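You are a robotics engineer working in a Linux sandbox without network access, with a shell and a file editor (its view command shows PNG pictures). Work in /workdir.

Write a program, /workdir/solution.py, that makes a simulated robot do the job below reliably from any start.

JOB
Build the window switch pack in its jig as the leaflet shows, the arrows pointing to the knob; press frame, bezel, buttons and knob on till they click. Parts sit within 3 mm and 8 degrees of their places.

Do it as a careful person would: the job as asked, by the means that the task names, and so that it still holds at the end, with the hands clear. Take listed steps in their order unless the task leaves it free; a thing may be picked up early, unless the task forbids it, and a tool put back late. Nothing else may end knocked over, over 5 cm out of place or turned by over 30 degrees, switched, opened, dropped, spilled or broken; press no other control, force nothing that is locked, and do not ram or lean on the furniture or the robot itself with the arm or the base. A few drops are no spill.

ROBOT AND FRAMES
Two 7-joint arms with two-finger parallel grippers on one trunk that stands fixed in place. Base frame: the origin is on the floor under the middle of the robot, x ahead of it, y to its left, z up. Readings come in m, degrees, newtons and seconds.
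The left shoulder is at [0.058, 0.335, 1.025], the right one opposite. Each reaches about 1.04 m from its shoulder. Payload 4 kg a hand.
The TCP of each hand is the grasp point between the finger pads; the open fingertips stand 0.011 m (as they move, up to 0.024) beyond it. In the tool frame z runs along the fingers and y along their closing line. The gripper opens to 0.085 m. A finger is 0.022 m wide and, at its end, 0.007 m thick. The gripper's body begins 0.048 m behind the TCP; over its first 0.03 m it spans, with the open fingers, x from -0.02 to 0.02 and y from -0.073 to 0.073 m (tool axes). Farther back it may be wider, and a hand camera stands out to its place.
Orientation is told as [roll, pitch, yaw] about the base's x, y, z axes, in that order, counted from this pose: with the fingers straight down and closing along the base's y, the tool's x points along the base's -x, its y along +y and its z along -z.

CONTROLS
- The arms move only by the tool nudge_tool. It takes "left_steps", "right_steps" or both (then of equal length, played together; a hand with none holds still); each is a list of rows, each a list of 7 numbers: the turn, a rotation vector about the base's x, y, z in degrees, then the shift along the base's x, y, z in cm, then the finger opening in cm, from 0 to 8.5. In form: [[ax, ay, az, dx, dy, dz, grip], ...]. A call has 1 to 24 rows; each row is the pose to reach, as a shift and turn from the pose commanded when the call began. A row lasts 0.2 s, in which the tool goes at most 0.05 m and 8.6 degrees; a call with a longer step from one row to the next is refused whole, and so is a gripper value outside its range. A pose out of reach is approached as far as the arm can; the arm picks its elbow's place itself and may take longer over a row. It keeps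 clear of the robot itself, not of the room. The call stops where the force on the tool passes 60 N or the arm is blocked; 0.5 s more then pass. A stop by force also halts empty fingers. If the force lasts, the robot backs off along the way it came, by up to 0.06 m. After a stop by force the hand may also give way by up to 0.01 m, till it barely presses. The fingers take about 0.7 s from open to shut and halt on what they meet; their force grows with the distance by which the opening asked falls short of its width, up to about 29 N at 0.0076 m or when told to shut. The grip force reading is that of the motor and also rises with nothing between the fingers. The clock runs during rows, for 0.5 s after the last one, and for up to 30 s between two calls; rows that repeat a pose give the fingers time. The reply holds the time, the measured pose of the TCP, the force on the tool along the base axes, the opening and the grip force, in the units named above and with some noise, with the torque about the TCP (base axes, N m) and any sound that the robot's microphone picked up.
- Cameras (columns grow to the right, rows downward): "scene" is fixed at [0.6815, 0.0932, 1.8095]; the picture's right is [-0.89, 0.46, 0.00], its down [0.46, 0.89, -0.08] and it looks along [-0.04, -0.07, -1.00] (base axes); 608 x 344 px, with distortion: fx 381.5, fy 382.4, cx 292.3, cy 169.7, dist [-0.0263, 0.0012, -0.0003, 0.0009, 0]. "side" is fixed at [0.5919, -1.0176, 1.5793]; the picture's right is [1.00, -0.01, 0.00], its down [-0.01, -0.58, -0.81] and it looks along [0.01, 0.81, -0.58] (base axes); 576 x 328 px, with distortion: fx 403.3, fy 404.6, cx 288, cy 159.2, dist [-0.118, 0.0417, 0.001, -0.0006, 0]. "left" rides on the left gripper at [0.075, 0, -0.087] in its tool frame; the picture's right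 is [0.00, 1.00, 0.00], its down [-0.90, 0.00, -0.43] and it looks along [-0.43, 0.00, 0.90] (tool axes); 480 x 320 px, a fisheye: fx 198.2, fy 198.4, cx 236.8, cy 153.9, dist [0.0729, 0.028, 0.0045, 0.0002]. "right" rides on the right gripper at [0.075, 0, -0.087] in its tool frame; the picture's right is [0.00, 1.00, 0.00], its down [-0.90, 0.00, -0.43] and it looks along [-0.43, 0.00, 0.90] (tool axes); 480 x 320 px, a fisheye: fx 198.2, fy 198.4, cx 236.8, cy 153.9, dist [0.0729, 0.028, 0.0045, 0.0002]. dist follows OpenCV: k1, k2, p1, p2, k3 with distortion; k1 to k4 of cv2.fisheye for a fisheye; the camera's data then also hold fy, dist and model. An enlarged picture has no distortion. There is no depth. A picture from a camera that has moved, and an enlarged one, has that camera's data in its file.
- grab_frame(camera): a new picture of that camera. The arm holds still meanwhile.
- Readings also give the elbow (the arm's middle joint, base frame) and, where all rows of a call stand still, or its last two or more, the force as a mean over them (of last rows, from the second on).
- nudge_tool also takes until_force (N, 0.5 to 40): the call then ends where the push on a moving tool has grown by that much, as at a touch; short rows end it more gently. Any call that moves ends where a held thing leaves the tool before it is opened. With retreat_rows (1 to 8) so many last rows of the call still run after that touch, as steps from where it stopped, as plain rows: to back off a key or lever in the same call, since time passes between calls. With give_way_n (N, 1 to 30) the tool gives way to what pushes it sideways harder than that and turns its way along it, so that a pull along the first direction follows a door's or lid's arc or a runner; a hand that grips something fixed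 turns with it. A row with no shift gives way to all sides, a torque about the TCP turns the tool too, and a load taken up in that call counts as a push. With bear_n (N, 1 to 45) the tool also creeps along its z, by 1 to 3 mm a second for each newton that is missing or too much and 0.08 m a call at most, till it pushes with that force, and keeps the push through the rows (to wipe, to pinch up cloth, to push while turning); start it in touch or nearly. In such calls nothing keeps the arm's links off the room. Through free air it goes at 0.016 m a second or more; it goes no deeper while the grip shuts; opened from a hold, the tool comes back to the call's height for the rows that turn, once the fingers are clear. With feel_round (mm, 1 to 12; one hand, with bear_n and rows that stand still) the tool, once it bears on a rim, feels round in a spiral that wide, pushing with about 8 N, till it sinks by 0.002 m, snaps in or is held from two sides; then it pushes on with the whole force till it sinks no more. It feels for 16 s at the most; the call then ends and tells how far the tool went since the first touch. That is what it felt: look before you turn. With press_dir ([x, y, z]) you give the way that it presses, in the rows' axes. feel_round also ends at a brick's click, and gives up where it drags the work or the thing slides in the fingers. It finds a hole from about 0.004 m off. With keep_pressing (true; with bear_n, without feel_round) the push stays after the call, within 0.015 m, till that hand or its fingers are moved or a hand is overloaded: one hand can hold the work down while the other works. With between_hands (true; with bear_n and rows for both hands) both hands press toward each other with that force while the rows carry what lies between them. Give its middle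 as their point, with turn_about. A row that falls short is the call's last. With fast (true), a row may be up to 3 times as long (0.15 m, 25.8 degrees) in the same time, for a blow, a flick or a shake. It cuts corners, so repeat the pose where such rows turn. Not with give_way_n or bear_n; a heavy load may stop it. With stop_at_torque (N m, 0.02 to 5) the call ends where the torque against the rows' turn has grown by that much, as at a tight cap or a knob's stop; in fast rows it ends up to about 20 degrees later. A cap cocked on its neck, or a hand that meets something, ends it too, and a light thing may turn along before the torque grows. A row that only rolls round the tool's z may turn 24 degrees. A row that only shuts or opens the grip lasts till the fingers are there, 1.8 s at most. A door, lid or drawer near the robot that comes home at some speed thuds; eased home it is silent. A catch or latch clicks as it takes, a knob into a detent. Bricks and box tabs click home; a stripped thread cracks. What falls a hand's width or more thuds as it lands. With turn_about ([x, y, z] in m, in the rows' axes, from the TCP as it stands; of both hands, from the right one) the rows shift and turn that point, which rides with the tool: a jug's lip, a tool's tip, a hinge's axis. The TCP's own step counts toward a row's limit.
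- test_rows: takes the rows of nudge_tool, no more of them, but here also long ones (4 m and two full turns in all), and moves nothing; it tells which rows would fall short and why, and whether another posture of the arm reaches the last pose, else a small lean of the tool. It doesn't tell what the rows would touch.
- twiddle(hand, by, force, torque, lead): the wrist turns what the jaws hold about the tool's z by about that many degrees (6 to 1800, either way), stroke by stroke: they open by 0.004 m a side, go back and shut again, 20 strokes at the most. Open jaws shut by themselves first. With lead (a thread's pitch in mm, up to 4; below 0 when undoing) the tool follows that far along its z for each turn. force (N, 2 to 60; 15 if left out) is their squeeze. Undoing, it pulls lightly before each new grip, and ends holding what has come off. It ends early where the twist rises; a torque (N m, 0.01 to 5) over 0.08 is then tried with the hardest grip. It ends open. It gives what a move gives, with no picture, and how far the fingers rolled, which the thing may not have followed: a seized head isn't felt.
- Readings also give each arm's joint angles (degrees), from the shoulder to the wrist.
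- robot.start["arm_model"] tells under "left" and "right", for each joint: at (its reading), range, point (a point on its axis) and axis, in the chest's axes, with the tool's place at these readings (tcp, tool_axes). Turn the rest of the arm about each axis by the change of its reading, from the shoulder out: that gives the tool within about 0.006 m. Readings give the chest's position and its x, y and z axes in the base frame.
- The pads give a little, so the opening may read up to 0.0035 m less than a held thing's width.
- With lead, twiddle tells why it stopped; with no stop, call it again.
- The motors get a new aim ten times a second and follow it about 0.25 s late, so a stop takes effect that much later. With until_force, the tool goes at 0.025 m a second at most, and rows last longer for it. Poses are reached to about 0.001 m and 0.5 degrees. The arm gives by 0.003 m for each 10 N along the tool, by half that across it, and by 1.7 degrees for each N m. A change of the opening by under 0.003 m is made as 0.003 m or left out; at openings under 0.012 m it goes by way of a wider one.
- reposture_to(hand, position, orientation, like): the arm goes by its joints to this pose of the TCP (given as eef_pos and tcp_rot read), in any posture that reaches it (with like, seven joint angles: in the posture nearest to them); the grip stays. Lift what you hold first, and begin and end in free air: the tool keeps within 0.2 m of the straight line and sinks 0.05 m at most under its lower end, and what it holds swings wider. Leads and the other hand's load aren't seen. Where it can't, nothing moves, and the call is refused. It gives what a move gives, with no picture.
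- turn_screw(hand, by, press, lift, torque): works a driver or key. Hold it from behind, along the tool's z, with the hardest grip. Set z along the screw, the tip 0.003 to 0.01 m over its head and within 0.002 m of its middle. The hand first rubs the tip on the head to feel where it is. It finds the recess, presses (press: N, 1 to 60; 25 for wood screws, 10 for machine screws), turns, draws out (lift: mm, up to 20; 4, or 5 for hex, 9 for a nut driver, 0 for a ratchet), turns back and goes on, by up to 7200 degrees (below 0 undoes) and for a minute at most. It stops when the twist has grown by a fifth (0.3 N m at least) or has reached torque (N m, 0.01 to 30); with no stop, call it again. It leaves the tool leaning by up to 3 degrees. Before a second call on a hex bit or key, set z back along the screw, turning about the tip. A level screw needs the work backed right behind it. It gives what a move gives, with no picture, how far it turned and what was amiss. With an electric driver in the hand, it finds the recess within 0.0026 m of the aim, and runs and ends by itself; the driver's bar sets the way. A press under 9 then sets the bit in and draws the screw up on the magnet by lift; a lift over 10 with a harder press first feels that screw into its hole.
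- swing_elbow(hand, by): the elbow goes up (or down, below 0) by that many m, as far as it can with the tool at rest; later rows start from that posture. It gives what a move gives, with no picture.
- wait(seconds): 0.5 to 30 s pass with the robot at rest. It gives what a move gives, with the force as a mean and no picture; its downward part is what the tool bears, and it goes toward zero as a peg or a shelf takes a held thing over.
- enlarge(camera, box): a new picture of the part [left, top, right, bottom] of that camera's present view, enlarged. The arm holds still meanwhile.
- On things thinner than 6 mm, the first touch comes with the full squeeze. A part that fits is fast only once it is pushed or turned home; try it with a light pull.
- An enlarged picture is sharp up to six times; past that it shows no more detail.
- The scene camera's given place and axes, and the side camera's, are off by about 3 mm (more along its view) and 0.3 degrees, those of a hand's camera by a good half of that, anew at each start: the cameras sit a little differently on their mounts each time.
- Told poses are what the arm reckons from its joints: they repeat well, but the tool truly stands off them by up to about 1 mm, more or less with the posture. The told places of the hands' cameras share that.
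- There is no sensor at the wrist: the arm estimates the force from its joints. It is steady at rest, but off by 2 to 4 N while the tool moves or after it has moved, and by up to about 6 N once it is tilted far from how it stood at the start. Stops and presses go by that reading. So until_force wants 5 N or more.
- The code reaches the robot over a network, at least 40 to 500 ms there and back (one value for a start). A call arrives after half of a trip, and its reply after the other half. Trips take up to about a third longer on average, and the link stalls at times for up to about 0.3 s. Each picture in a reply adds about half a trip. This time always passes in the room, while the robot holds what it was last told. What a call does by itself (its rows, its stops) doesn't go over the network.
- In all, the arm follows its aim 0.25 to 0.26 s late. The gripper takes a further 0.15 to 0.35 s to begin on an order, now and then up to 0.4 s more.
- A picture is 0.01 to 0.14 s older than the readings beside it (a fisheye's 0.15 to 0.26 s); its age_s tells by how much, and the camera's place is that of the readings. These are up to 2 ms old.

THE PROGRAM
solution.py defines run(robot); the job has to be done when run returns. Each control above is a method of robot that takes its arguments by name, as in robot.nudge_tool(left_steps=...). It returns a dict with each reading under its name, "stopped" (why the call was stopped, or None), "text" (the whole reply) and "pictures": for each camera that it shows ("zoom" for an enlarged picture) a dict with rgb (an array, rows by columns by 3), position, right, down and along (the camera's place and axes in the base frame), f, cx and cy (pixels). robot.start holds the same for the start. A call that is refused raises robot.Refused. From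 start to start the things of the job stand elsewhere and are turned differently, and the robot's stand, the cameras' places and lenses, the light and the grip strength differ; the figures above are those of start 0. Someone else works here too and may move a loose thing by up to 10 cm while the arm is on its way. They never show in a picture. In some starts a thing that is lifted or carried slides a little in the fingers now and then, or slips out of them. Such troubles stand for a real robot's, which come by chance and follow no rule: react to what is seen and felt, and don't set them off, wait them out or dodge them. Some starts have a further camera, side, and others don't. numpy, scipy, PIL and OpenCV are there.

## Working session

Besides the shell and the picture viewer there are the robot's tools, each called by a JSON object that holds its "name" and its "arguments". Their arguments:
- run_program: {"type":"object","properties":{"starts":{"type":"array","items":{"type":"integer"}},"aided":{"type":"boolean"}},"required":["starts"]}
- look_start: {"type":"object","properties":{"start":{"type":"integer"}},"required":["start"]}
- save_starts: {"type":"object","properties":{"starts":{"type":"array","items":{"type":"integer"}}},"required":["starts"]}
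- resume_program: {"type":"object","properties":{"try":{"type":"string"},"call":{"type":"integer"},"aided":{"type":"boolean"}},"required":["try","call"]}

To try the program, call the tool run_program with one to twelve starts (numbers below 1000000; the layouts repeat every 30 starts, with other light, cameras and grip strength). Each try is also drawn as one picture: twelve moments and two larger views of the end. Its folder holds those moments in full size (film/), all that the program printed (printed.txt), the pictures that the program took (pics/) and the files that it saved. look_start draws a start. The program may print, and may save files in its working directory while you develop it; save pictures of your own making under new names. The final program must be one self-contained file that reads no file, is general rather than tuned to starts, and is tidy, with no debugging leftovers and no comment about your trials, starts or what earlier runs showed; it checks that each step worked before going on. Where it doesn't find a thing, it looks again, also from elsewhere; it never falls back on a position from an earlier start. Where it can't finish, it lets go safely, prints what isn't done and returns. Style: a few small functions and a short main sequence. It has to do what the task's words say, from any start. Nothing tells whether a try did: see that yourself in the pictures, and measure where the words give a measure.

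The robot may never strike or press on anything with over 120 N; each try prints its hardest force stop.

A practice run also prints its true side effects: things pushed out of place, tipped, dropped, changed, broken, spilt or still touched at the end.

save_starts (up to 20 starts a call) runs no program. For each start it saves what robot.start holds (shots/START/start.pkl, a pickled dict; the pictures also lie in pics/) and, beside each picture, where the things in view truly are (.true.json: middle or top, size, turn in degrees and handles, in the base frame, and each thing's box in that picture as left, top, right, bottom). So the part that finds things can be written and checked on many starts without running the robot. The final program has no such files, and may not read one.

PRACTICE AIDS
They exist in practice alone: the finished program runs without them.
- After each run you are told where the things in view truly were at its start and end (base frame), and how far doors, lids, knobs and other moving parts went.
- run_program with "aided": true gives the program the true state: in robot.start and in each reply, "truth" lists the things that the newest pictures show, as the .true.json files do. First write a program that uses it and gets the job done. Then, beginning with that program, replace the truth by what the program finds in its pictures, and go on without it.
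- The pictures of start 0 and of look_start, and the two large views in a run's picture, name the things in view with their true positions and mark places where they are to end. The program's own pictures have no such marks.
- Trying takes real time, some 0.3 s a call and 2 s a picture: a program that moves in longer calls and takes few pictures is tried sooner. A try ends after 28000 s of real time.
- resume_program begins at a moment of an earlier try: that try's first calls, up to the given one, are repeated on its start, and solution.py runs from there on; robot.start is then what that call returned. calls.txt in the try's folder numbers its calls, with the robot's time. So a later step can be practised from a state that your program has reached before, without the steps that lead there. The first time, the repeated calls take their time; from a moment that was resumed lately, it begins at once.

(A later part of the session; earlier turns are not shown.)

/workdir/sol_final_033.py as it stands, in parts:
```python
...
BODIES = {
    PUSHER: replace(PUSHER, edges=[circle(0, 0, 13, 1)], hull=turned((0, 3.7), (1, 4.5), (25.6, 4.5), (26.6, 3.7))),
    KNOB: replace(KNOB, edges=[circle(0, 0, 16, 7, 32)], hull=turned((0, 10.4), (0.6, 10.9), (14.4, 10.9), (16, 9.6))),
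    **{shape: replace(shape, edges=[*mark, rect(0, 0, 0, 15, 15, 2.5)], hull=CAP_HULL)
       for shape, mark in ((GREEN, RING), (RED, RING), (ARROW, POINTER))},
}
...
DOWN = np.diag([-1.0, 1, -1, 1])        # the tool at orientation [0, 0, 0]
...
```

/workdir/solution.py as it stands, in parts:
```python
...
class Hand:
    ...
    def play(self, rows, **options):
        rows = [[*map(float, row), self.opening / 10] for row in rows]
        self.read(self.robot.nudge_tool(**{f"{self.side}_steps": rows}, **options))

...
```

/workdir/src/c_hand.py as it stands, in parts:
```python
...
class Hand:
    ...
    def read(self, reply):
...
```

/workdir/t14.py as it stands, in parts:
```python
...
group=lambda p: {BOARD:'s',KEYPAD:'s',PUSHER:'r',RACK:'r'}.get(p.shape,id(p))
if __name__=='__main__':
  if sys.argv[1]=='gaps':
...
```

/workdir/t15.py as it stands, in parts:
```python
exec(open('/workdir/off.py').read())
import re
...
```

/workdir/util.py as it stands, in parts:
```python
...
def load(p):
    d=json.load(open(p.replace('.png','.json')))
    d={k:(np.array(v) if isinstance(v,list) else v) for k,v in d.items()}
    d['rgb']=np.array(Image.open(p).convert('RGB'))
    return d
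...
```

View /workdir/my/mont.png

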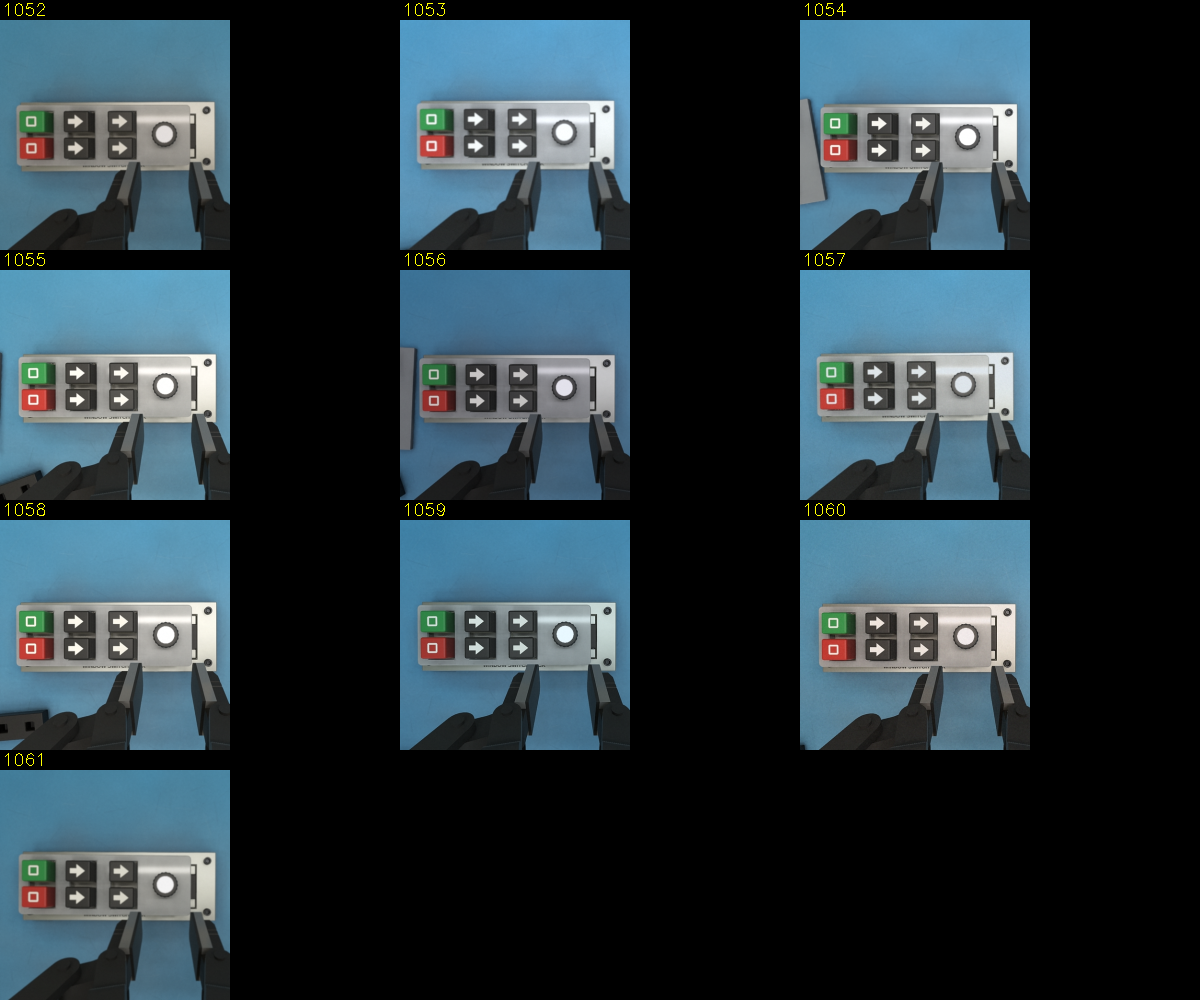

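{"name": "run_program", "arguments": {"starts": [1062,1063,1064,1065,1066,1067,1068,1069,1070,1071]}}

```text
start 1062: the program ran to its end; ended at 920 s after 646 calls; force stops 0; side effects: none; picture: runs/034_start1062/film.png
truly, at the start (base frame, m): black base shell middle [0.811, 0.184, 0.734], turned -94.0 degrees; green circuit board middle [0.734, 0.292, 0.74], turned -94.0 degrees; grey keypad middle [0.654, 0.298, 0.737], turned -94.0 degrees; yellow pusher middle [0.547, 0.225, 0.736], turned -87.0 degrees; yellow pusher middle [0.548, 0.195, 0.736], turned -87.0 degrees; yellow pusher middle [0.549, 0.165, 0.736], turned -87.0 degrees; yellow pusher middle [0.551, 0.135, 0.736], turned -87.0 degrees; yellow pusher middle [0.552, 0.105, 0.736], turned -87.0 degrees; yellow pusher middle [0.554, 0.075, 0.736], turned -87.0 degrees; white guide frame middle [0.704, -0.179, 0.741], turned -81.0 degrees; silver bezel middle [0.815, -0.14, 0.726], turned -92.0 degrees; red lock button middle [0.59, -0.158, 0.73], turned -116.0 degrees; green unlock button middle [0.559, -0.11, 0.73], turned -89.0 degrees; black window button middle [0.626, 0.084, 0.73], turned -119.0 degrees; black window button middle [0.637, 0.024, 0.73], turned -101.0 degrees; black window button middle [0.578, -0.032, 0.73], turned -108.0 degrees
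truly, at the end (base frame, m): black base shell middle [0.715, 0.038, 0.744], turned -90.0 degrees; green circuit board middle [0.715, 0.044, 0.752], turned -90.0 degrees; grey keypad middle [0.715, 0.065, 0.751], turned -90.0 degrees; yellow pusher middle [0.727, 0.103, 0.767], turned -85.0 degrees; yellow pusher middle [0.704, 0.103, 0.767], turned -85.0 degrees; yellow pusher middle [0.727, 0.065, 0.767], turned -85.0 degrees; yellow pusher middle [0.704, 0.065, 0.767], turned -84.0 degrees; yellow pusher middle [0.727, 0.027, 0.767], turned -85.0 degrees; yellow pusher middle [0.704, 0.027, 0.767], turned -85.0 degrees; white guide frame middle [0.715, 0.045, 0.761], turned -90.0 degrees; silver bezel middle [0.715, 0.045, 0.766], turned -90.0 degrees; red lock button middle [0.704, 0.103, 0.774], turned -90.0 degrees; green unlock button middle [0.727, 0.103, 0.774], turned -90.0 degrees; black window button middle [0.726, 0.027, 0.774], turned -90.0 degrees; black window button middle [0.704, 0.065, 0.774], turned -90.0 degrees; black window button middle [0.703, 0.027, 0.774], turned -90.0 degrees

start 1063: the program ran to its end; ended at 1087 s after 648 calls; force stops 0; side effects: none; picture: runs/034_start1063/film.png
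truly, at the start (base frame, m): black base shell middle [0.814, 0.235, 0.734], turned -99.0 degrees; green circuit board middle [0.724, 0.254, 0.74], turned -87.0 degrees; grey keypad middle [0.644, 0.25, 0.737], turned -87.0 degrees; yellow pusher middle [0.565, 0.262, 0.736], turned -91.0 degrees; yellow pusher middle [0.564, 0.232, 0.736], turned -91.0 degrees; yellow pusher middle [0.564, 0.202, 0.736], turned -91.0 degrees; yellow pusher middle [0.563, 0.172, 0.736], turned -91.0 degrees; yellow pusher middle [0.563, 0.142, 0.736], turned -91.0 degrees; yellow pusher middle [0.562, 0.112, 0.736], turned -91.0 degrees; white guide frame middle [0.687, -0.205, 0.741], turned -101.0 degrees; silver bezel middle [0.824, -0.083, 0.726], turned -86.0 degrees; red lock button middle [0.61, -0.13, 0.73], turned -56.0 degrees; green unlock button middle [0.54, -0.08, 0.73], turned -100.0 degrees; black window button middle [0.645, 0.021, 0.73], turned -77.0 degrees; black window button middle [0.568, -0.02, 0.73], turned -88.0 degrees; black window button middle [0.715, -0.086, 0.73], turned -107.0 degrees
truly, at the end (base frame, m): black base shell middle [0.715, 0.038, 0.744], turned -90.0 degrees; green circuit board middle [0.715, 0.044, 0.752], turned -90.0 degrees; grey keypad middle [0.715, 0.065, 0.751], turned -90.0 degrees; white guide frame middle [0.715, 0.045, 0.761], turned -90.0 degrees; silver bezel middle [0.715, 0.045, 0.766], turned -90.0 degrees; red lock button middle [0.704, 0.103, 0.774], turned -90.0 degrees; green unlock button middle [0.727, 0.103, 0.774], turned -90.0 degrees; black window button middle [0.726, 0.027, 0.774], turned -90.0 degrees; black window button middle [0.704, 0.065, 0.774], turned -90.0 degrees; black window button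 middle [0.703, 0.027, 0.774], turned -90.0 degrees; black window button middle [0.727, 0.065, 0.774], turned -90.0 degrees; round mirror knob middle [0.715, -0.011, 0.78], turned -62.0 degrees; red plug middle [0.555, -0.372, 0.726], turned 0.0 degrees; red test lead middle [0.578, -0.489, 0.722]; red plug middle [0.601, -0.372, 0.726], turned 0.0 degrees; pusher holder middle [0.563, 0.187, 0.726], turned -91.0 degrees

start 1064: the program ran to its end; ended at 1300 s after 809 calls; force stops 0; side effects: none; picture: runs/034_start1064/film.png
truly, at the start (base frame, m): black base shell middle [0.826, 0.245, 0.734], turned -90.0 degrees; green circuit board middle [0.742, 0.258, 0.74], turned -105.0 degrees; grey keypad middle [0.665, 0.28, 0.737], turned -105.0 degrees; yellow pusher middle [0.549, 0.312, 0.736], turned -91.0 degrees; yellow pusher middle [0.548, 0.282, 0.736], turned -91.0 degrees; yellow pusher middle [0.548, 0.252, 0.736], turned -91.0 degrees; yellow pusher middle [0.547, 0.222, 0.736], turned -91.0 degrees; yellow pusher middle [0.546, 0.192, 0.736], turned -91.0 degrees; yellow pusher middle [0.546, 0.162, 0.736], turned -91.0 degrees; white guide frame middle [0.694, -0.2, 0.741], turned -101.0 degrees; silver bezel middle [0.814, -0.138, 0.726], turned -83.0 degrees; red lock button middle [0.542, -0.017, 0.73], turned -43.0 degrees; green unlock button middle [0.602, -0.224, 0.73], turned -119.0 degrees; black window button middle [0.608, 0.105, 0.73], turned -88.0 degrees; black window button middle [0.653, 0.132, 0.73], turned -52.0 degrees; black window button middle [0.655, -0.057, 0.73], turned -115.0 degrees
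truly, at the end (base frame, m): black base shell middle [0.715, 0.038, 0.744], turned -90.0 degrees; green circuit board middle [0.715, 0.044, 0.752], turned -90.0 degrees; grey keypad middle [0.715, 0.065, 0.751], turned -90.0 degrees; yellow pusher middle [0.727, 0.103, 0.767], turned -92.0 degrees; yellow pusher middle [0.704, 0.103, 0.767], turned -92.0 degrees; yellow pusher middle [0.727, 0.065, 0.767], turned -91.0 degrees; yellow pusher middle [0.704, 0.065, 0.767], turned -91.0 degrees; yellow pusher middle [0.704, 0.028, 0.767], turned -76.0 degrees; yellow pusher middle [0.727, 0.027, 0.767], turned -92.0 degrees; white guide frame middle [0.715, 0.045, 0.761], turned -90.0 degrees; silver bezel middle [0.715, 0.045, 0.766], turned -90.0 degrees; red lock button middle [0.704, 0.103, 0.774], turned -90.0 degrees; green unlock button middle [0.727, 0.103, 0.774], turned -90.0 degrees; black window button middle [0.727, 0.065, 0.774], turned -90.0 degrees; black window button middle [0.703, 0.027, 0.774], turned -90.0 degrees; black window button middle [0.726, 0.027, 0.774], turned -91.0 degrees
Mishap with the pusher: a part slipped out of the left hand
Mishap with the bezel: a part slipped out of the right hand
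Mishap with the green button: a part slipped out of the right hand

start 1065: the program ran to its end; ended at 992 s after 649 calls; force stops 0; side effects: none; picture: runs/034_start1065/film.png
truly, at the start (base frame, m): black base shell middle [0.861, 0.147, 0.734], turned -84.0 degrees; green circuit board middle [0.75, 0.275, 0.74], turned -91.0 degrees; grey keypad middle [0.67, 0.277, 0.737], turned -91.0 degrees; yellow pusher middle [0.545, 0.331, 0.736], turned -83.0 degrees; yellow pusher middle [0.548, 0.302, 0.736], turned -83.0 degrees; yellow pusher middle [0.551, 0.272, 0.736], turned -83.0 degrees; yellow pusher middle [0.555, 0.242, 0.736], turned -83.0 degrees; yellow pusher middle [0.558, 0.212, 0.736], turned -83.0 degrees; white guide frame middle [0.702, -0.176, 0.741], turned -102.0 degrees; silver bezel middle [0.797, -0.183, 0.726], turned -96.0 degrees; red lock button middle [0.547, -0.123, 0.73], turned -98.0 degrees; green unlock button middle [0.56, -0.233, 0.73], turned -110.0 degrees; black window button middle [0.619, 0.102, 0.73], turned -126.0 degrees; black window button middle [0.643, 0.035, 0.73], turned -63.0 degrees; black window button middle [0.62, -0.031, 0.73], turned -73.0 degrees; black window button middle [0.597, -0.121, 0.73], turned -83.0 degrees
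truly, at the end (base frame, m): black base shell middle [0.715, 0.038, 0.744], turned -90.0 degrees; green circuit board middle [0.715, 0.044, 0.752], turned -90.0 degrees; grey keypad middle [0.715, 0.065, 0.751], turned -90.0 degrees; white guide frame middle [0.715, 0.045, 0.761], turned -90.0 degrees; silver bezel middle [0.715, 0.045, 0.766], turned -90.0 degrees; red lock button middle [0.704, 0.103, 0.774], turned -90.0 degrees; green unlock button middle [0.727, 0.103, 0.774], turned -90.0 degrees; black window button middle [0.726, 0.027, 0.774], turned -90.0 degrees; black window button middle [0.703, 0.027, 0.774], turned -90.0 degrees; black window button middle [0.704, 0.065, 0.774], turned -90.0 degrees; black window button middle [0.727, 0.065, 0.774], turned -90.0 degrees; round mirror knob middle [0.715, -0.011, 0.78], turned -109.0 degrees; red plug middle [0.555, -0.372, 0.726], turned 0.0 degrees; red test lead middle [0.578, -0.489, 0.722]; red plug middle [0.601, -0.372, 0.726], turned 0.0 degrees; pusher holder middle [0.553, 0.257, 0.726], turned -83.0 degrees

start 1066: the program ran to its end; ended at 1031 s after 674 calls; force stops 0; side effects: none; picture: runs/034_start1066/film.png
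truly, at the start (base frame, m): black base shell middle [0.843, 0.221, 0.734], turned -96.0 degrees; green circuit board middle [0.73, 0.249, 0.74], turned -95.0 degrees; grey keypad middle [0.65, 0.257, 0.737], turned -95.0 degrees; yellow pusher middle [0.555, 0.298, 0.736], turned -86.0 degrees; yellow pusher middle [0.557, 0.268, 0.736], turned -86.0 degrees; yellow pusher middle [0.558, 0.238, 0.736], turned -86.0 degrees; yellow pusher middle [0.56, 0.208, 0.736], turned -86.0 degrees; white guide frame middle [0.696, -0.221, 0.741], turned -77.0 degrees; silver bezel middle [0.839, -0.198, 0.726], turned -104.0 degrees; red lock button middle [0.582, -0.137, 0.73], turned -95.0 degrees; green unlock button middle [0.703, -0.109, 0.73], turned -78.0 degrees; black window button middle [0.562, 0.011, 0.73], turned -71.0 degrees; black window button middle [0.561, 0.083, 0.73], turned -74.0 degrees; black window button middle [0.579, -0.042, 0.73], turned -94.0 degrees; black window button middle [0.62, -0.015, 0.73], turned -85.0 degrees; round mirror knob middle [0.596, -0.292, 0.728], turned -104.0 degrees
truly, at the end (base frame, m): black base shell middle [0.715, 0.038, 0.744], turned -90.0 degrees; green circuit board middle [0.715, 0.044, 0.752], turned -90.0 degrees; grey keypad middle [0.715, 0.065, 0.751], turned -90.0 degrees; white guide frame middle [0.715, 0.045, 0.761], turned -90.0 degrees; silver bezel middle [0.715, 0.045, 0.766], turned -90.0 degrees; red lock button middle [0.704, 0.103, 0.774], turned -90.0 degrees; green unlock button middle [0.727, 0.103, 0.774], turned -90.0 degrees; black window button middle [0.703, 0.027, 0.774], turned -90.0 degrees; black window button middle [0.704, 0.065, 0.774], turned -90.0 degrees; black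 window button middle [0.727, 0.065, 0.774], turned -90.0 degrees; black window button middle [0.726, 0.027, 0.774], turned -90.0 degrees; round mirror knob middle [0.715, -0.011, 0.78], turned -105.0 degrees; red plug middle [0.555, -0.372, 0.726], turned 0.0 degrees; red test lead middle [0.578, -0.489, 0.722]; red plug middle [0.601, -0.372, 0.726], turned 0.0 degrees; pusher holder middle [0.559, 0.223, 0.726], turned -86.0 degrees
Mishap with the window button: a part slipped out of the left hand

start 1067: the program ran to its end; ended at 1290 s after 767 calls; force stops 0; side effects: none; picture: runs/034_start1067/film.png
truly, at the start (base frame, m): black base shell middle [0.836, 0.135, 0.734], turned -70.0 degrees; green circuit board middle [0.727, 0.225, 0.74], turned -86.0 degrees; grey keypad middle [0.647, 0.22, 0.737], turned -86.0 degrees; yellow pusher middle [0.58, 0.318, 0.736], turned -91.0 degrees; yellow pusher middle [0.579, 0.288, 0.736], turned -91.0 degrees; yellow pusher middle [0.578, 0.258, 0.736], turned -91.0 degrees; yellow pusher middle [0.578, 0.228, 0.736], turned -91.0 degrees; yellow pusher middle [0.577, 0.198, 0.736], turned -91.0 degrees; yellow pusher middle [0.576, 0.168, 0.736], turned -91.0 degrees; white guide frame middle [0.706, -0.183, 0.741], turned -98.0 degrees; silver bezel middle [0.861, -0.137, 0.726], turned -88.0 degrees; red lock button middle [0.609, -0.124, 0.73], turned -94.0 degrees; green unlock button middle [0.599, -0.2, 0.73], turned -106.0 degrees; black window button middle [0.643, 0.121, 0.73], turned -106.0 degrees; black window button middle [0.572, 0.114, 0.73], turned -69.0 degrees; black window button middle [0.547, 0.032, 0.73], turned -94.0 degrees
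truly, at the end (base frame, m): black base shell middle [0.715, 0.038, 0.744], turned -90.0 degrees; green circuit board middle [0.715, 0.044, 0.752], turned -90.0 degrees; grey keypad middle [0.715, 0.065, 0.751], turned -90.0 degrees; yellow pusher middle [0.727, 0.103, 0.767], turned -93.0 degrees; yellow pusher middle [0.704, 0.103, 0.767], turned -93.0 degrees; yellow pusher middle [0.727, 0.065, 0.767], turned -93.0 degrees; yellow pusher middle [0.704, 0.065, 0.767], turned -93.0 degrees; yellow pusher middle [0.726, 0.027, 0.767], turned -93.0 degrees; yellow pusher middle [0.703, 0.027, 0.767], turned -93.0 degrees; white guide frame middle [0.715, 0.045, 0.761], turned -90.0 degrees; silver bezel middle [0.715, 0.045, 0.766], turned -90.0 degrees; red lock button middle [0.704, 0.103, 0.774], turned -90.0 degrees; green unlock button middle [0.727, 0.103, 0.774], turned -90.0 degrees; black window button middle [0.726, 0.065, 0.774], turned -90.0 degrees; black window button middle [0.726, 0.027, 0.774], turned -90.0 degrees; black window button middle [0.703, 0.065, 0.774], turned -90.0 degrees
Mishap with the shell: a part slipped out of the left hand
Mishap with the bezel: a part slipped out of the right hand
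Mishap with the window button: the window button is no longer where it was

start 1068: the program ran to its end; ended at 1100 s after 681 calls; force stops 0; side effects: none; picture: runs/034_start1068/film.png
truly, at the start (base frame, m): black base shell middle [0.831, 0.26, 0.734], turned -88.0 degrees; green circuit board middle [0.742, 0.237, 0.74], turned -84.0 degrees; grey keypad middle [0.662, 0.23, 0.737], turned -84.0 degrees; yellow pusher middle [0.557, 0.323, 0.736], turned -94.0 degrees; yellow pusher middle [0.555, 0.293, 0.736], turned -94.0 degrees; yellow pusher middle [0.553, 0.264, 0.736], turned -94.0 degrees; yellow pusher middle [0.551, 0.234, 0.736], turned -94.0 degrees; yellow pusher middle [0.549, 0.204, 0.736], turned -94.0 degrees; yellow pusher middle [0.547, 0.174, 0.736], turned -94.0 degrees; white guide frame middle [0.678, -0.157, 0.741], turned -89.0 degrees; silver bezel middle [0.779, -0.131, 0.726], turned -96.0 degrees; red lock button middle [0.539, -0.04, 0.73], turned -90.0 degrees; green unlock button middle [0.542, -0.09, 0.73], turned -92.0 degrees; black window button middle [0.579, 0.081, 0.73], turned -127.0 degrees; black window button middle [0.598, 0.125, 0.73], turned -100.0 degrees; black window button middle [0.62, -0.041, 0.73], turned -96.0 degrees
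truly, at the end (base frame, m): black base shell middle [0.715, 0.038, 0.744], turned -90.0 degrees; green circuit board middle [0.715, 0.044, 0.752], turned -90.0 degrees; grey keypad middle [0.715, 0.065, 0.751], turned -90.0 degrees; yellow pusher middle [0.727, 0.103, 0.767], turned -97.0 degrees; yellow pusher middle [0.704, 0.103, 0.767], turned -98.0 degrees; yellow pusher middle [0.727, 0.065, 0.767], turned -97.0 degrees; yellow pusher middle [0.704, 0.065, 0.767], turned -97.0 degrees; yellow pusher middle [0.727, 0.027, 0.767], turned -97.0 degrees; yellow pusher middle [0.704, 0.027, 0.767], turned -96.0 degrees; white guide frame middle [0.715, 0.045, 0.761], turned -90.0 degrees; silver bezel middle [0.715, 0.045, 0.766], turned -90.0 degrees; red lock button middle [0.704, 0.103, 0.774], turned -90.0 degrees; green unlock button middle [0.727, 0.103, 0.774], turned -90.0 degrees; black window button middle [0.704, 0.027, 0.774], turned -90.0 degrees; black window button middle [0.704, 0.065, 0.774], turned -90.0 degrees; black window button middle [0.727, 0.027, 0.774], turned -90.0 degrees
Mishap with the bezel: the fingers don't get down beside the bezel

start 1069: the program ran to its end; ended at 1367 s after 584 calls; force stops 0; side effects: none; picture: runs/034_start1069/film.png
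truly, at the start (base frame, m): black base shell middle [0.848, 0.194, 0.734], turned -83.0 degrees; green circuit board middle [0.739, 0.248, 0.74], turned -77.0 degrees; grey keypad middle [0.661, 0.231, 0.737], turned -77.0 degrees; yellow pusher middle [0.552, 0.325, 0.736], turned -85.0 degrees; yellow pusher middle [0.554, 0.295, 0.736], turned -85.0 degrees; yellow pusher middle [0.557, 0.265, 0.736], turned -85.0 degrees; yellow pusher middle [0.56, 0.235, 0.736], turned -85.0 degrees; yellow pusher middle [0.562, 0.205, 0.736], turned -85.0 degrees; yellow pusher middle [0.565, 0.175, 0.736], turned -85.0 degrees; white guide frame middle [0.693, -0.158, 0.741], turned -106.0 degrees; silver bezel middle [0.859, -0.106, 0.726], turned -79.0 degrees; red lock button middle [0.616, -0.131, 0.73], turned -70.0 degrees; green unlock button middle [0.542, -0.199, 0.73], turned -93.0 degrees; black window button middle [0.648, 0.101, 0.73], turned -68.0 degrees; black window button middle [0.558, 0.046, 0.73], turned -61.0 degrees; black window button middle [0.61, 0.015, 0.73], turned -123.0 degrees
truly, at the end (base frame, m): black base shell middle [0.715, 0.038, 0.744], turned -90.0 degrees; green circuit board middle [0.715, 0.044, 0.752], turned -90.0 degrees; grey keypad middle [0.716, 0.065, 0.751], turned -90.0 degrees; yellow pusher middle [0.727, 0.102, 0.767], turned -81.0 degrees; yellow pusher middle [0.704, 0.103, 0.767], turned -78.0 degrees; yellow pusher middle [0.727, 0.064, 0.767], turned -79.0 degrees; yellow pusher middle [0.704, 0.065, 0.767], turned -80.0 degrees; yellow pusher middle [0.727, 0.026, 0.767], turned -80.0 degrees; yellow pusher middle [0.704, 0.027, 0.767], turned -80.0 degrees; white guide frame middle [0.715, 0.045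, 0.761], turned -90.0 degrees; silver bezel middle [0.641, -0.155, 0.738], turned -104.0 degrees; red lock button middle [0.614, -0.131, 0.73], turned -70.0 degrees; green unlock button middle [0.542, -0.199, 0.73], turned -93.0 degrees; black window button middle [0.648, 0.101, 0.73], turned -68.0 degrees; black window button middle [0.558, 0.046, 0.73], turned -61.0 degrees; black window button middle [0.61, 0.015, 0.73], turned -123.0 degrees
Mishap with the bezel: a part slipped out of the right hand
Not done: bezel, green button, red button, window button, window button, window button, window button, knob (the bezel is not to be found)

start 1070: the program ran to its end; ended at 1137 s after 752 calls; force stops 0; side effects: none; picture: runs/034_start1070/film.png
truly, at the start (base frame, m): black base shell middle [0.858, 0.301, 0.734], turned -86.0 degrees; green circuit board middle [0.743, 0.222, 0.74], turned -101.0 degrees; grey keypad middle [0.664, 0.238, 0.737], turned -101.0 degrees; yellow pusher middle [0.599, 0.326, 0.736], turned -94.0 degrees; yellow pusher middle [0.597, 0.296, 0.736], turned -94.0 degrees; yellow pusher middle [0.595, 0.266, 0.736], turned -94.0 degrees; yellow pusher middle [0.593, 0.236, 0.736], turned -94.0 degrees; yellow pusher middle [0.591, 0.206, 0.736], turned -94.0 degrees; yellow pusher middle [0.589, 0.176, 0.736], turned -94.0 degrees; white guide frame middle [0.711, -0.208, 0.741], turned -93.0 degrees; silver bezel middle [0.826, -0.195, 0.726], turned -83.0 degrees; red lock button middle [0.57, -0.039, 0.73], turned -45.0 degrees; green unlock button middle [0.598, -0.207, 0.73], turned -94.0 degrees; black window button middle [0.662, 0.06, 0.73], turned -71.0 degrees; black window button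 middle [0.6, 0.071, 0.73], turned -74.0 degrees; black window button middle [0.659, -0.075, 0.73], turned -116.0 degrees
truly, at the end (base frame, m): black base shell middle [0.715, 0.038, 0.744], turned -90.0 degrees; green circuit board middle [0.715, 0.044, 0.752], turned -90.0 degrees; grey keypad middle [0.715, 0.065, 0.751], turned -90.0 degrees; yellow pusher middle [0.727, 0.103, 0.767], turned -98.0 degrees; yellow pusher middle [0.704, 0.103, 0.767], turned -97.0 degrees; yellow pusher middle [0.704, 0.065, 0.767], turned -97.0 degrees; yellow pusher middle [0.727, 0.027, 0.767], turned -97.0 degrees; yellow pusher middle [0.704, 0.027, 0.767], turned -97.0 degrees; white guide frame middle [0.715, 0.045, 0.761], turned -90.0 degrees; silver bezel middle [0.715, 0.045, 0.766], turned -90.0 degrees; red lock button middle [0.704, 0.103, 0.774], turned -90.0 degrees; green unlock button middle [0.727, 0.103, 0.774], turned -90.0 degrees; black window button middle [0.704, 0.027, 0.774], turned -90.0 degrees; black window button middle [0.727, 0.065, 0.774], turned -90.0 degrees; black window button middle [0.727, 0.027, 0.774], turned -90.0 degrees; black window button middle [0.704, 0.065, 0.774], turned -90.0 degrees
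Mishap with the guide frame: a part slipped out of the right hand
Mishap with the bezel: the jaws don't hold the bezel

start 1071: the program ran to its end; ended at 918 s after 623 calls; force stops 0; side effects: none; picture: runs/034_start1071/film.png
truly, at the start (base frame, m): black base shell middle [0.844, 0.253, 0.734], turned -87.0 degrees; green circuit board middle [0.748, 0.288, 0.74], turned -93.0 degrees; grey keypad middle [0.669, 0.293, 0.737], turned -93.0 degrees; yellow pusher middle [0.566, 0.337, 0.736], turned -76.0 degrees; yellow pusher middle [0.573, 0.308, 0.736], turned -76.0 degrees; yellow pusher middle [0.58, 0.278, 0.736], turned -76.0 degrees; yellow pusher middle [0.587, 0.249, 0.736], turned -76.0 degrees; white guide frame middle [0.684, -0.199, 0.741], turned -102.0 degrees; silver bezel middle [0.801, -0.15, 0.726], turned -100.0 degrees; red lock button middle [0.558, -0.048, 0.73], turned -82.0 degrees; green unlock button middle [0.549, -0.094, 0.73], turned -64.0 degrees; black window button middle [0.557, 0.078, 0.73], turned -75.0 degrees; black window button middle [0.6, 0.1, 0.73], turned -115.0 degrees; black window button middle [0.664, -0.002, 0.73], turned -113.0 degrees; black window button middle [0.654, -0.061, 0.73], turned -111.0 degrees; round mirror knob middle [0.567, -0.27, 0.728], turned -70.0 degrees
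truly, at the end (base frame, m): black base shell middle [0.715, 0.038, 0.744], turned -90.0 degrees; green circuit board middle [0.715, 0.044, 0.752], turned -90.0 degrees; grey keypad middle [0.715, 0.065, 0.751], turned -90.0 degrees; white guide frame middle [0.715, 0.045, 0.761], turned -90.0 degrees; silver bezel middle [0.715, 0.045, 0.766], turned -90.0 degrees; red lock button middle [0.704, 0.103, 0.774], turned -90.0 degrees; green unlock button middle [0.727, 0.103, 0.774], turned -90.0 degrees; black window button middle [0.727, 0.065, 0.774], turned -90.0 degrees; black window button middle [0.704, 0.065, 0.774], turned -90.0 degrees; black window button middle [0.704, 0.027, 0.774], turned -91.0 degrees; black window button middle [0.727, 0.027, 0.774], turned -90.0 degrees; round mirror knob middle [0.715, -0.011, 0.78], turned -72.0 degrees; red plug middle [0.555, -0.372, 0.726], turned 0.0 degrees; red test lead middle [0.578, -0.489, 0.722]; red plug middle [0.601, -0.372, 0.726], turned 0.0 degrees; pusher holder middle [0.584, 0.264, 0.726], turned -76.0 degrees
```

```bash
cd /workdir; cmp solution.py sol_final_033.py && echo same; cat runs/034_start1069/printed.txt; awk '{print $1,$2,$4}' runs/034_start1069/calls.txt | sed -n '330,470p' | awk '{ if ($3!=p) {printf "%s:%s(%s) ", $1,$3,$2}; p=$3}' | sed 's/nudge_tool/n/g; s/enlarge/E/g; s/wait/w/g'; echo; ls runs/034_start1069/pics/*.png | sed 's/.*\///; s/_zoom.png//' | tail -95 | tr '\n' ' '; cat off.py | head -40
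```

```text
same
Mishap with the bezel: a part slipped out of the right hand
Not done: bezel, green button, red button, window button, window button, window button, window button, knob (the bezel is not to be found)
330:E(590.9) 331:n(592.6) 332:w(594.3) 333:E(594.8) 334:n(597.4) 336:w(600.4) 337:E(600.9) 338:n(602.3) 345:w(614.7) 346:E(615.1) 347:n(616.5) 352:w(626.9) 353:E(627.3) 354:w(629.3) 355:E(629.8) 356:n(631.3) 358:grab_frame(636.0) 359:E(636.6) 369:n(648.2) 371:w(651.1) 372:E(651.6) 373:n(653.3) 380:w(667.6) 381:E(668.1) 382:w(670.1) 383:E(670.5) 384:n(675.6) 385:grab_frame(676.0) 386:E(676.6) 396:n(710.2) 398:w(713.5) 399:E(714.0) 400:n(716.1) 402:w(721.2) 403:E(721.7) 404:n(725.4) 406:w(728.3) 407:E(728.7) 408:n(730.0) 410:reposture_to(744.3) 411:n(751.8) 412:w(753.6) 413:E(754.0) 414:n(758.2) 415:w(760.0) 416:E(760.4) 417:n(764.2) 418:w(765.9) 419:E(766.3) 420:n(771.2) 421:reposture_to(778.5) 422:n(785.6) 423:w(787.3) 424:E(787.7) 425:n(814.6) 427:w(817.5) 428:E(817.9) 429:n(819.2) 431:w(825.4) 432:E(825.8) 433:n(829.5) 435:w(833.1) 436:E(833.5) 437:n(834.9) 441:w(849.4) 442:E(849.9) 443:n(851.3) 445:w(856.6) 446:E(857.0) 447:n(860.8) 449:w(863.7) 450:E(864.2) 451:n(865.5) 453:reposture_to(879.0) 454:n(886.5) 455:w(888.2) 456:E(888.7) 457:n(914.4) 458:w(916.1) 459:E(916.6) 460:n(920.3) 461:w(922.1) 462:E(922.6) 463:n(926.2) 464:w(927.9) 465:E(928.4) 466:n(933.4) 467:reposture_to(941.0) 468:n(950.4) 470:w(954.1) 
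264 267 271 281 289 291 295 299 309 316 318 321 326 335 343 345 349 353 363 370 372 375 379 389 396 398 401_scene.png 402 403 404 405 406 407 408 409 410 411 415 424 427 429_scene.png 430 431 432 433 434 435 436 437 438 439 444 448 452 459 462 465 470 475 479 483 489 493 498 504 508 511 514 520 525 531 536 540 545 549 556 560 564 571 575 579 582 585 589 593 596 599 605 610 615 621 624 628 633 637 import pickle,glob,sys,os
os.chdir('/tmp')
src=''.join(open('/workdir/src/%s.py'%n).read() for n in ('a_model','b_vision','c_hand','d_job','dev'))
exec(src)
os.chdir('/workdir')
from util import sheet
def getview(run,n):
    d=sorted(glob.glob('/workdir/runs/%s*'%run))[-1]
    v=View.__new__(View); v.__dict__.update(pickle.load(open('%s/v%03d.pkl'%(d,n),'rb')))
    v.rgb=np.ascontiguousarray(cv2.imread('%s/v%03d.png'%(d,n))[...,::-1]); v.tone=cv2.GaussianBlur(np.sqrt(255*v.rgb.astype(np.float32)),(0,0),0.7)
    return v
def draw(v,items,k=2):
    im=cv2.resize(v.rgb,None,fx=k,fy=k,interpolation=cv2.INTER_CUBIC)
    for s,T in items:
        for p in v.pixels(apply(T,visible_edges(v,s,T)[:,:3])):
            cv2.circle(im,tuple(int(round(c*16)) for c in ((p+.5)*k-.5)),16,(255,0,255),-1,cv2.LINE_AA,4)
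    return im
P=lambda *a: print(*map(_fmt,a))
def crop(v,p,r=60,k=4):
    u=v.pixels(np.array(p,float)); return cv2.warpAffine(v.rgb,np.array([[k,0,k*(r-u[0])],[0,k,k*(r-u[1])]]),(int(2*r*k),)*2,flags=cv2.INTER_CUBIC)
```

View /workdir/runs/034_start1069/film.png

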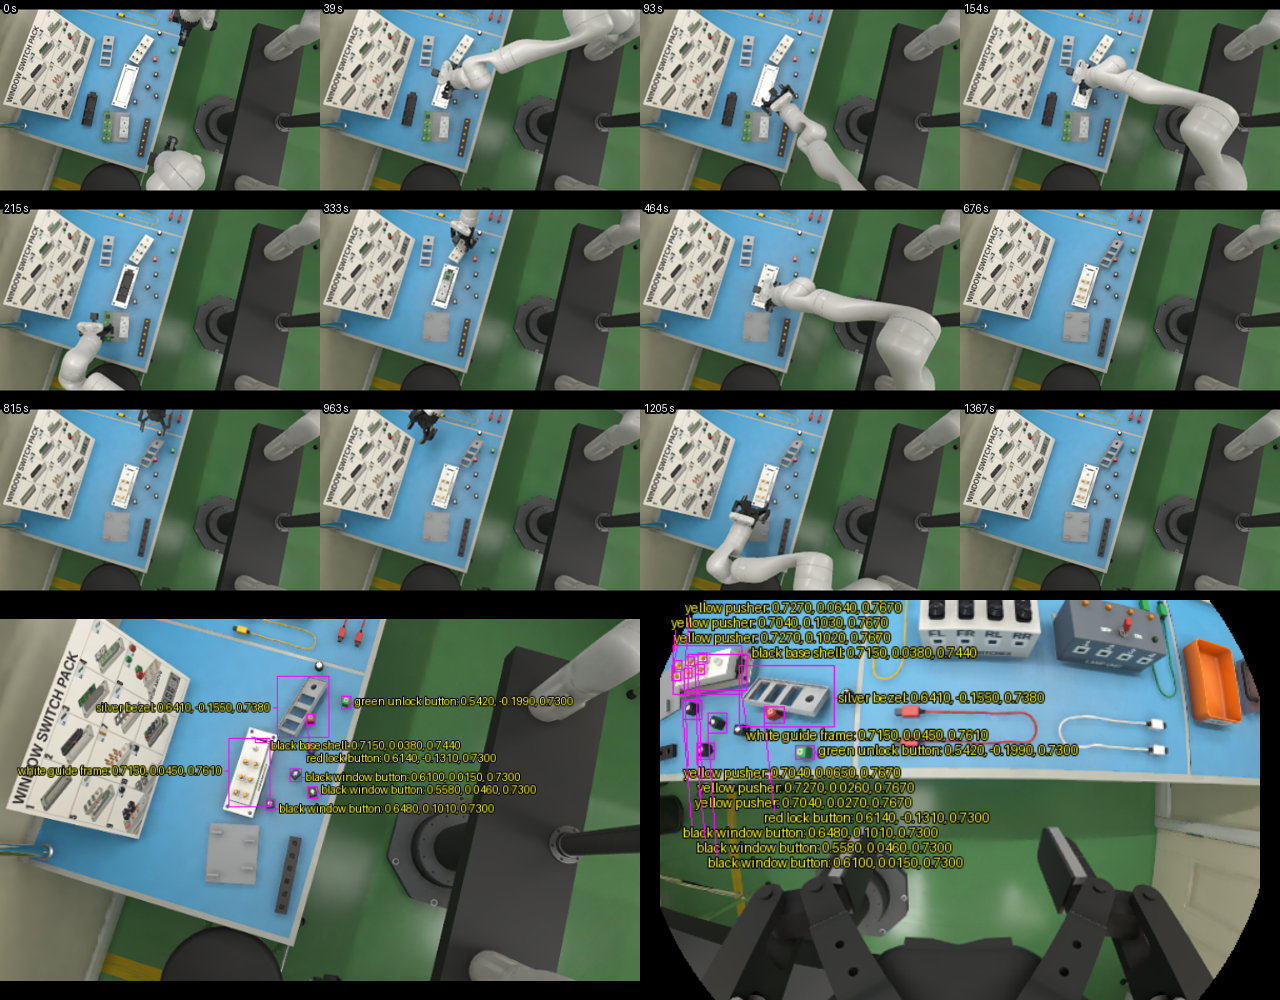

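```bash
cd /workdir && cat runs/034_start1069/pics/444_zoom.json | tr -d '\n ' | cut -c1-500; echo; cat > t20.py <<'EOF'
exec(open('/workdir/off.py').read())
import json
D='/workdir/runs/034_start1069/pics/'
def pic(n):
    j=json.load(open(D+'%03d_zoom.json'%n)); j={k:(np.array(v) if isinstance(v,list) else v) for k,v in j.items()}
    j['rgb']=np.ascontiguousarray(cv2.imread(D+'%03d_zoom.png'%n)[...,::-1]); return j
if __name__=='__main__':
    ns=[444,448,452,459,462,465,470,475,479,483,489,493,498,504,508,511,514,520]
    ims=[cv2.putText(cv2.resize(pic(n)['rgb'],(200,200),interpolation=cv2.INTER_AREA),str(n),(2,14),0,0.5,(255,255,0),1) for n in ns]
    cv2.imwrite('/workdir/my/d.png',np.vstack([np.hstack(ims[i:i+6]) for i in range(0,18,6)])[...,::-1])
EOF
python3 t20.py
```

```text
{"position":[0.641,-0.2689,0.9471],"right":[1.0,0.0045,-0.0001],"down":[0.0039,-0.8682,-0.4961],"along":[-0.0023,0.4961,-0.8683],"f":513.8,"cx":266.2,"cy":184.0,"age_s":0.176}
```

View /workdir/my/d.png

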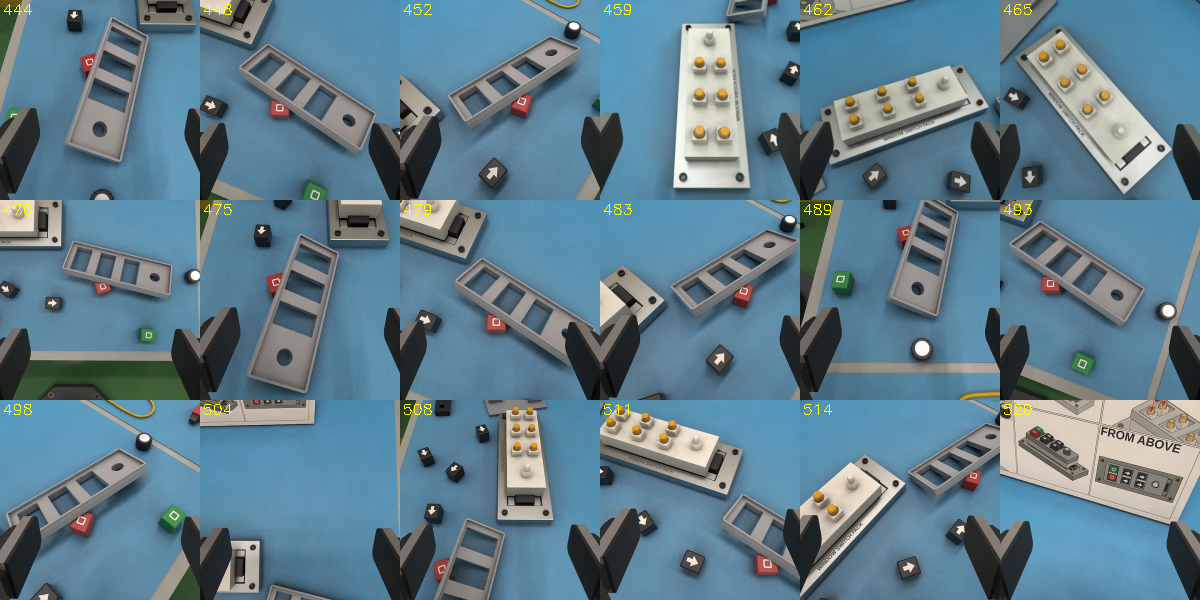

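```bash
cd /workdir && cp -r src src_033
for s in 123 127; do echo == $s; grep -h "examined shell\|DROP\|drop" runs/022_start$s/log.txt | cut -c1-150 | head -5; done; cat v.py; cat src/hook.py src/h_large.py; python3 - <<'EOF'
import pickle,glob
s=pickle.load(open(sorted(glob.glob('/workdir/shots/*/start.pkl'))[0],'rb'))
print(s['arm_model']['right']['range'])
EOF
```

```text
== 123
#14 TROUBLE DROPPED ON PURPOSE shell
#20 examined shell 3 <712.6 45.8 719.0|-0.0 0.0 -90.2> <712.6 43.9 723.5|0.3 -1.3 -90.6> [0.01 0.02 1.00] 0.51
#23 examined shell 3 <705.3 31.7 719.0|-0.0 -0.0 90.2> <712.4 29.9 724.1|-1.0 -0.3 89.4> [-0.01 -0.02 1.00] 0.46
#26 examined shell 3 <725.2 288.9 719.0|0.0 0.0 93.6> <732.4 291.0 728.7|0.7 1.1 93.3> [-0.00 0.02 1.00] 0.45
#30 examined shell 3 <667.9 -195.8 719.0|0.0 -0.0 -79.2> <676.5 -195.6 736.8|41.0 -40.2 -71.8> [0.08 0.80 0.60] 0.35
== 127
#14 TROUBLE DROPPED ON PURPOSE shell
#20 examined shell 3 <730.7 260.5 719.8|-0.0 -0.0 92.9> <726.0 259.4 734.5|22.4 23.4 90.8> [0.00 0.48 0.87] 0.40
#23 examined shell 3 <621.8 81.7 719.8|-0.0 0.0 -78.4> <630.6 82.2 730.5|10.2 -8.5 -78.3> [0.00 0.21 0.98] 0.46
#26 examined shell 3 <709.0 45.8 719.8|0.0 -0.0 -90.0> <715.4 45.0 725.3|5.8 -6.8 -89.9> [0.01 0.14 0.99] 0.44
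#30 examined shell 3 <670.2 -209.1 719.8|-0.0 -0.0 82.7> <636.8 -199.5 726.2|79.2 69.7 59.8> [-0.00 0.99 -0.15] 0.89
import sys,glob,cv2
from util import *
run=sorted(glob.glob('runs/%s*'%sys.argv[1]))[-1]
ns=[int(a) for a in sys.argv[2:]]
ims=[np.array(Image.open('%s/v%03d.png'%(run,n))) for n in ns]
sheet(ims,min(3,len(ims)) if len(ims)!=4 else 2,'my/d.png',ns)


# practice only: open the jaws at a random moment of a carry
_rng, _budget, _move = [None], {}, Hand.move
def _hooked(self, goal, pace=30, **options):
    if _rng[0] is None:
        _rng[0] = np.random.default_rng(int(1e6 * abs(self.robot.start['pictures']['scene']['position'][0])))
    k = len(_BENCH[0].done)
    if self.load is not None and k not in _budget and apart(goal, self.told) > 50 and _rng[0].random() < DROP_P.get(STEPS[k].shape, 0):
        _budget[k] = 1
        _move(self, between(self.told, goal, _rng[0].uniform(0.1, 0.9)), pace)
        self.opening = min(85, self.width + 25)
        d = (goal - self.told)[:3, 3]; d = d / np.linalg.norm(d) * 8
        self.play([np.r_[0, 0, 0, d * j / 10] for j in range(1, 5)])
        self.told = pose(*4 * d) @ self.told
        self.load = None
        raise Trouble('DROPPED ON PURPOSE ' + STEPS[k].shape.name)
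    elif self.load is not None and apart(goal, self.told) > 50:
        _budget[k] = 1
    return _move(self, goal, pace, **options)
Hand.move = _hooked
_BENCH, _init = [None], Bench.__init__
def _init2(self, robot):
    _BENCH[0] = self
    _init(self, robot)
Bench.__init__ = _init2
DROP_P = {PUSHER: 0.3, GREEN: 0.7, RED: 0.7, ARROW: 0.5, KNOB: 0.8}
DROP_P = {SHELL: 1, BOARD: 1, KEYPAD: 1, FRAME: 1, BEZEL: 1}
STEPS[:] = [s for s in STEPS if not s.shape.small]
_survey = Bench.survey
def _survey2(self):
    _survey(self)
    for shape, n in ((PUSHER, 6), (GREEN, 1), (RED, 1), (ARROW, 4), (KNOB, 1)):
        self.loose += [Part(shape, T) for T, _ in search(self.view, shape, self.floor + shape.rest, n, least=0.6) if not self.taken(T)][:n]
Bench.survey = _survey2
_missing = Bench.missing
Bench.missing = lambda self, shape: max(0, _missing(self, shape))
_install = install
def install(bench, step):
    try: _install(bench, step)
    except Lost as e:
        log('TROUBLE LOST', e); back_off(bench)
        if step.shape is not KEYPAD: raise
        STEPS.remove(step); STEPS.insert(2, replace(step, shape=replace(KEYPAD))); bench.done.append(STEPS[2])
[[-175.0, 175.0], [-126.0, 126.0], [-175.0, 175.0], [2.0, 145.0], [-175.0, 175.0], [-117.0, 117.0], [-175.0, 175.0]]
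```

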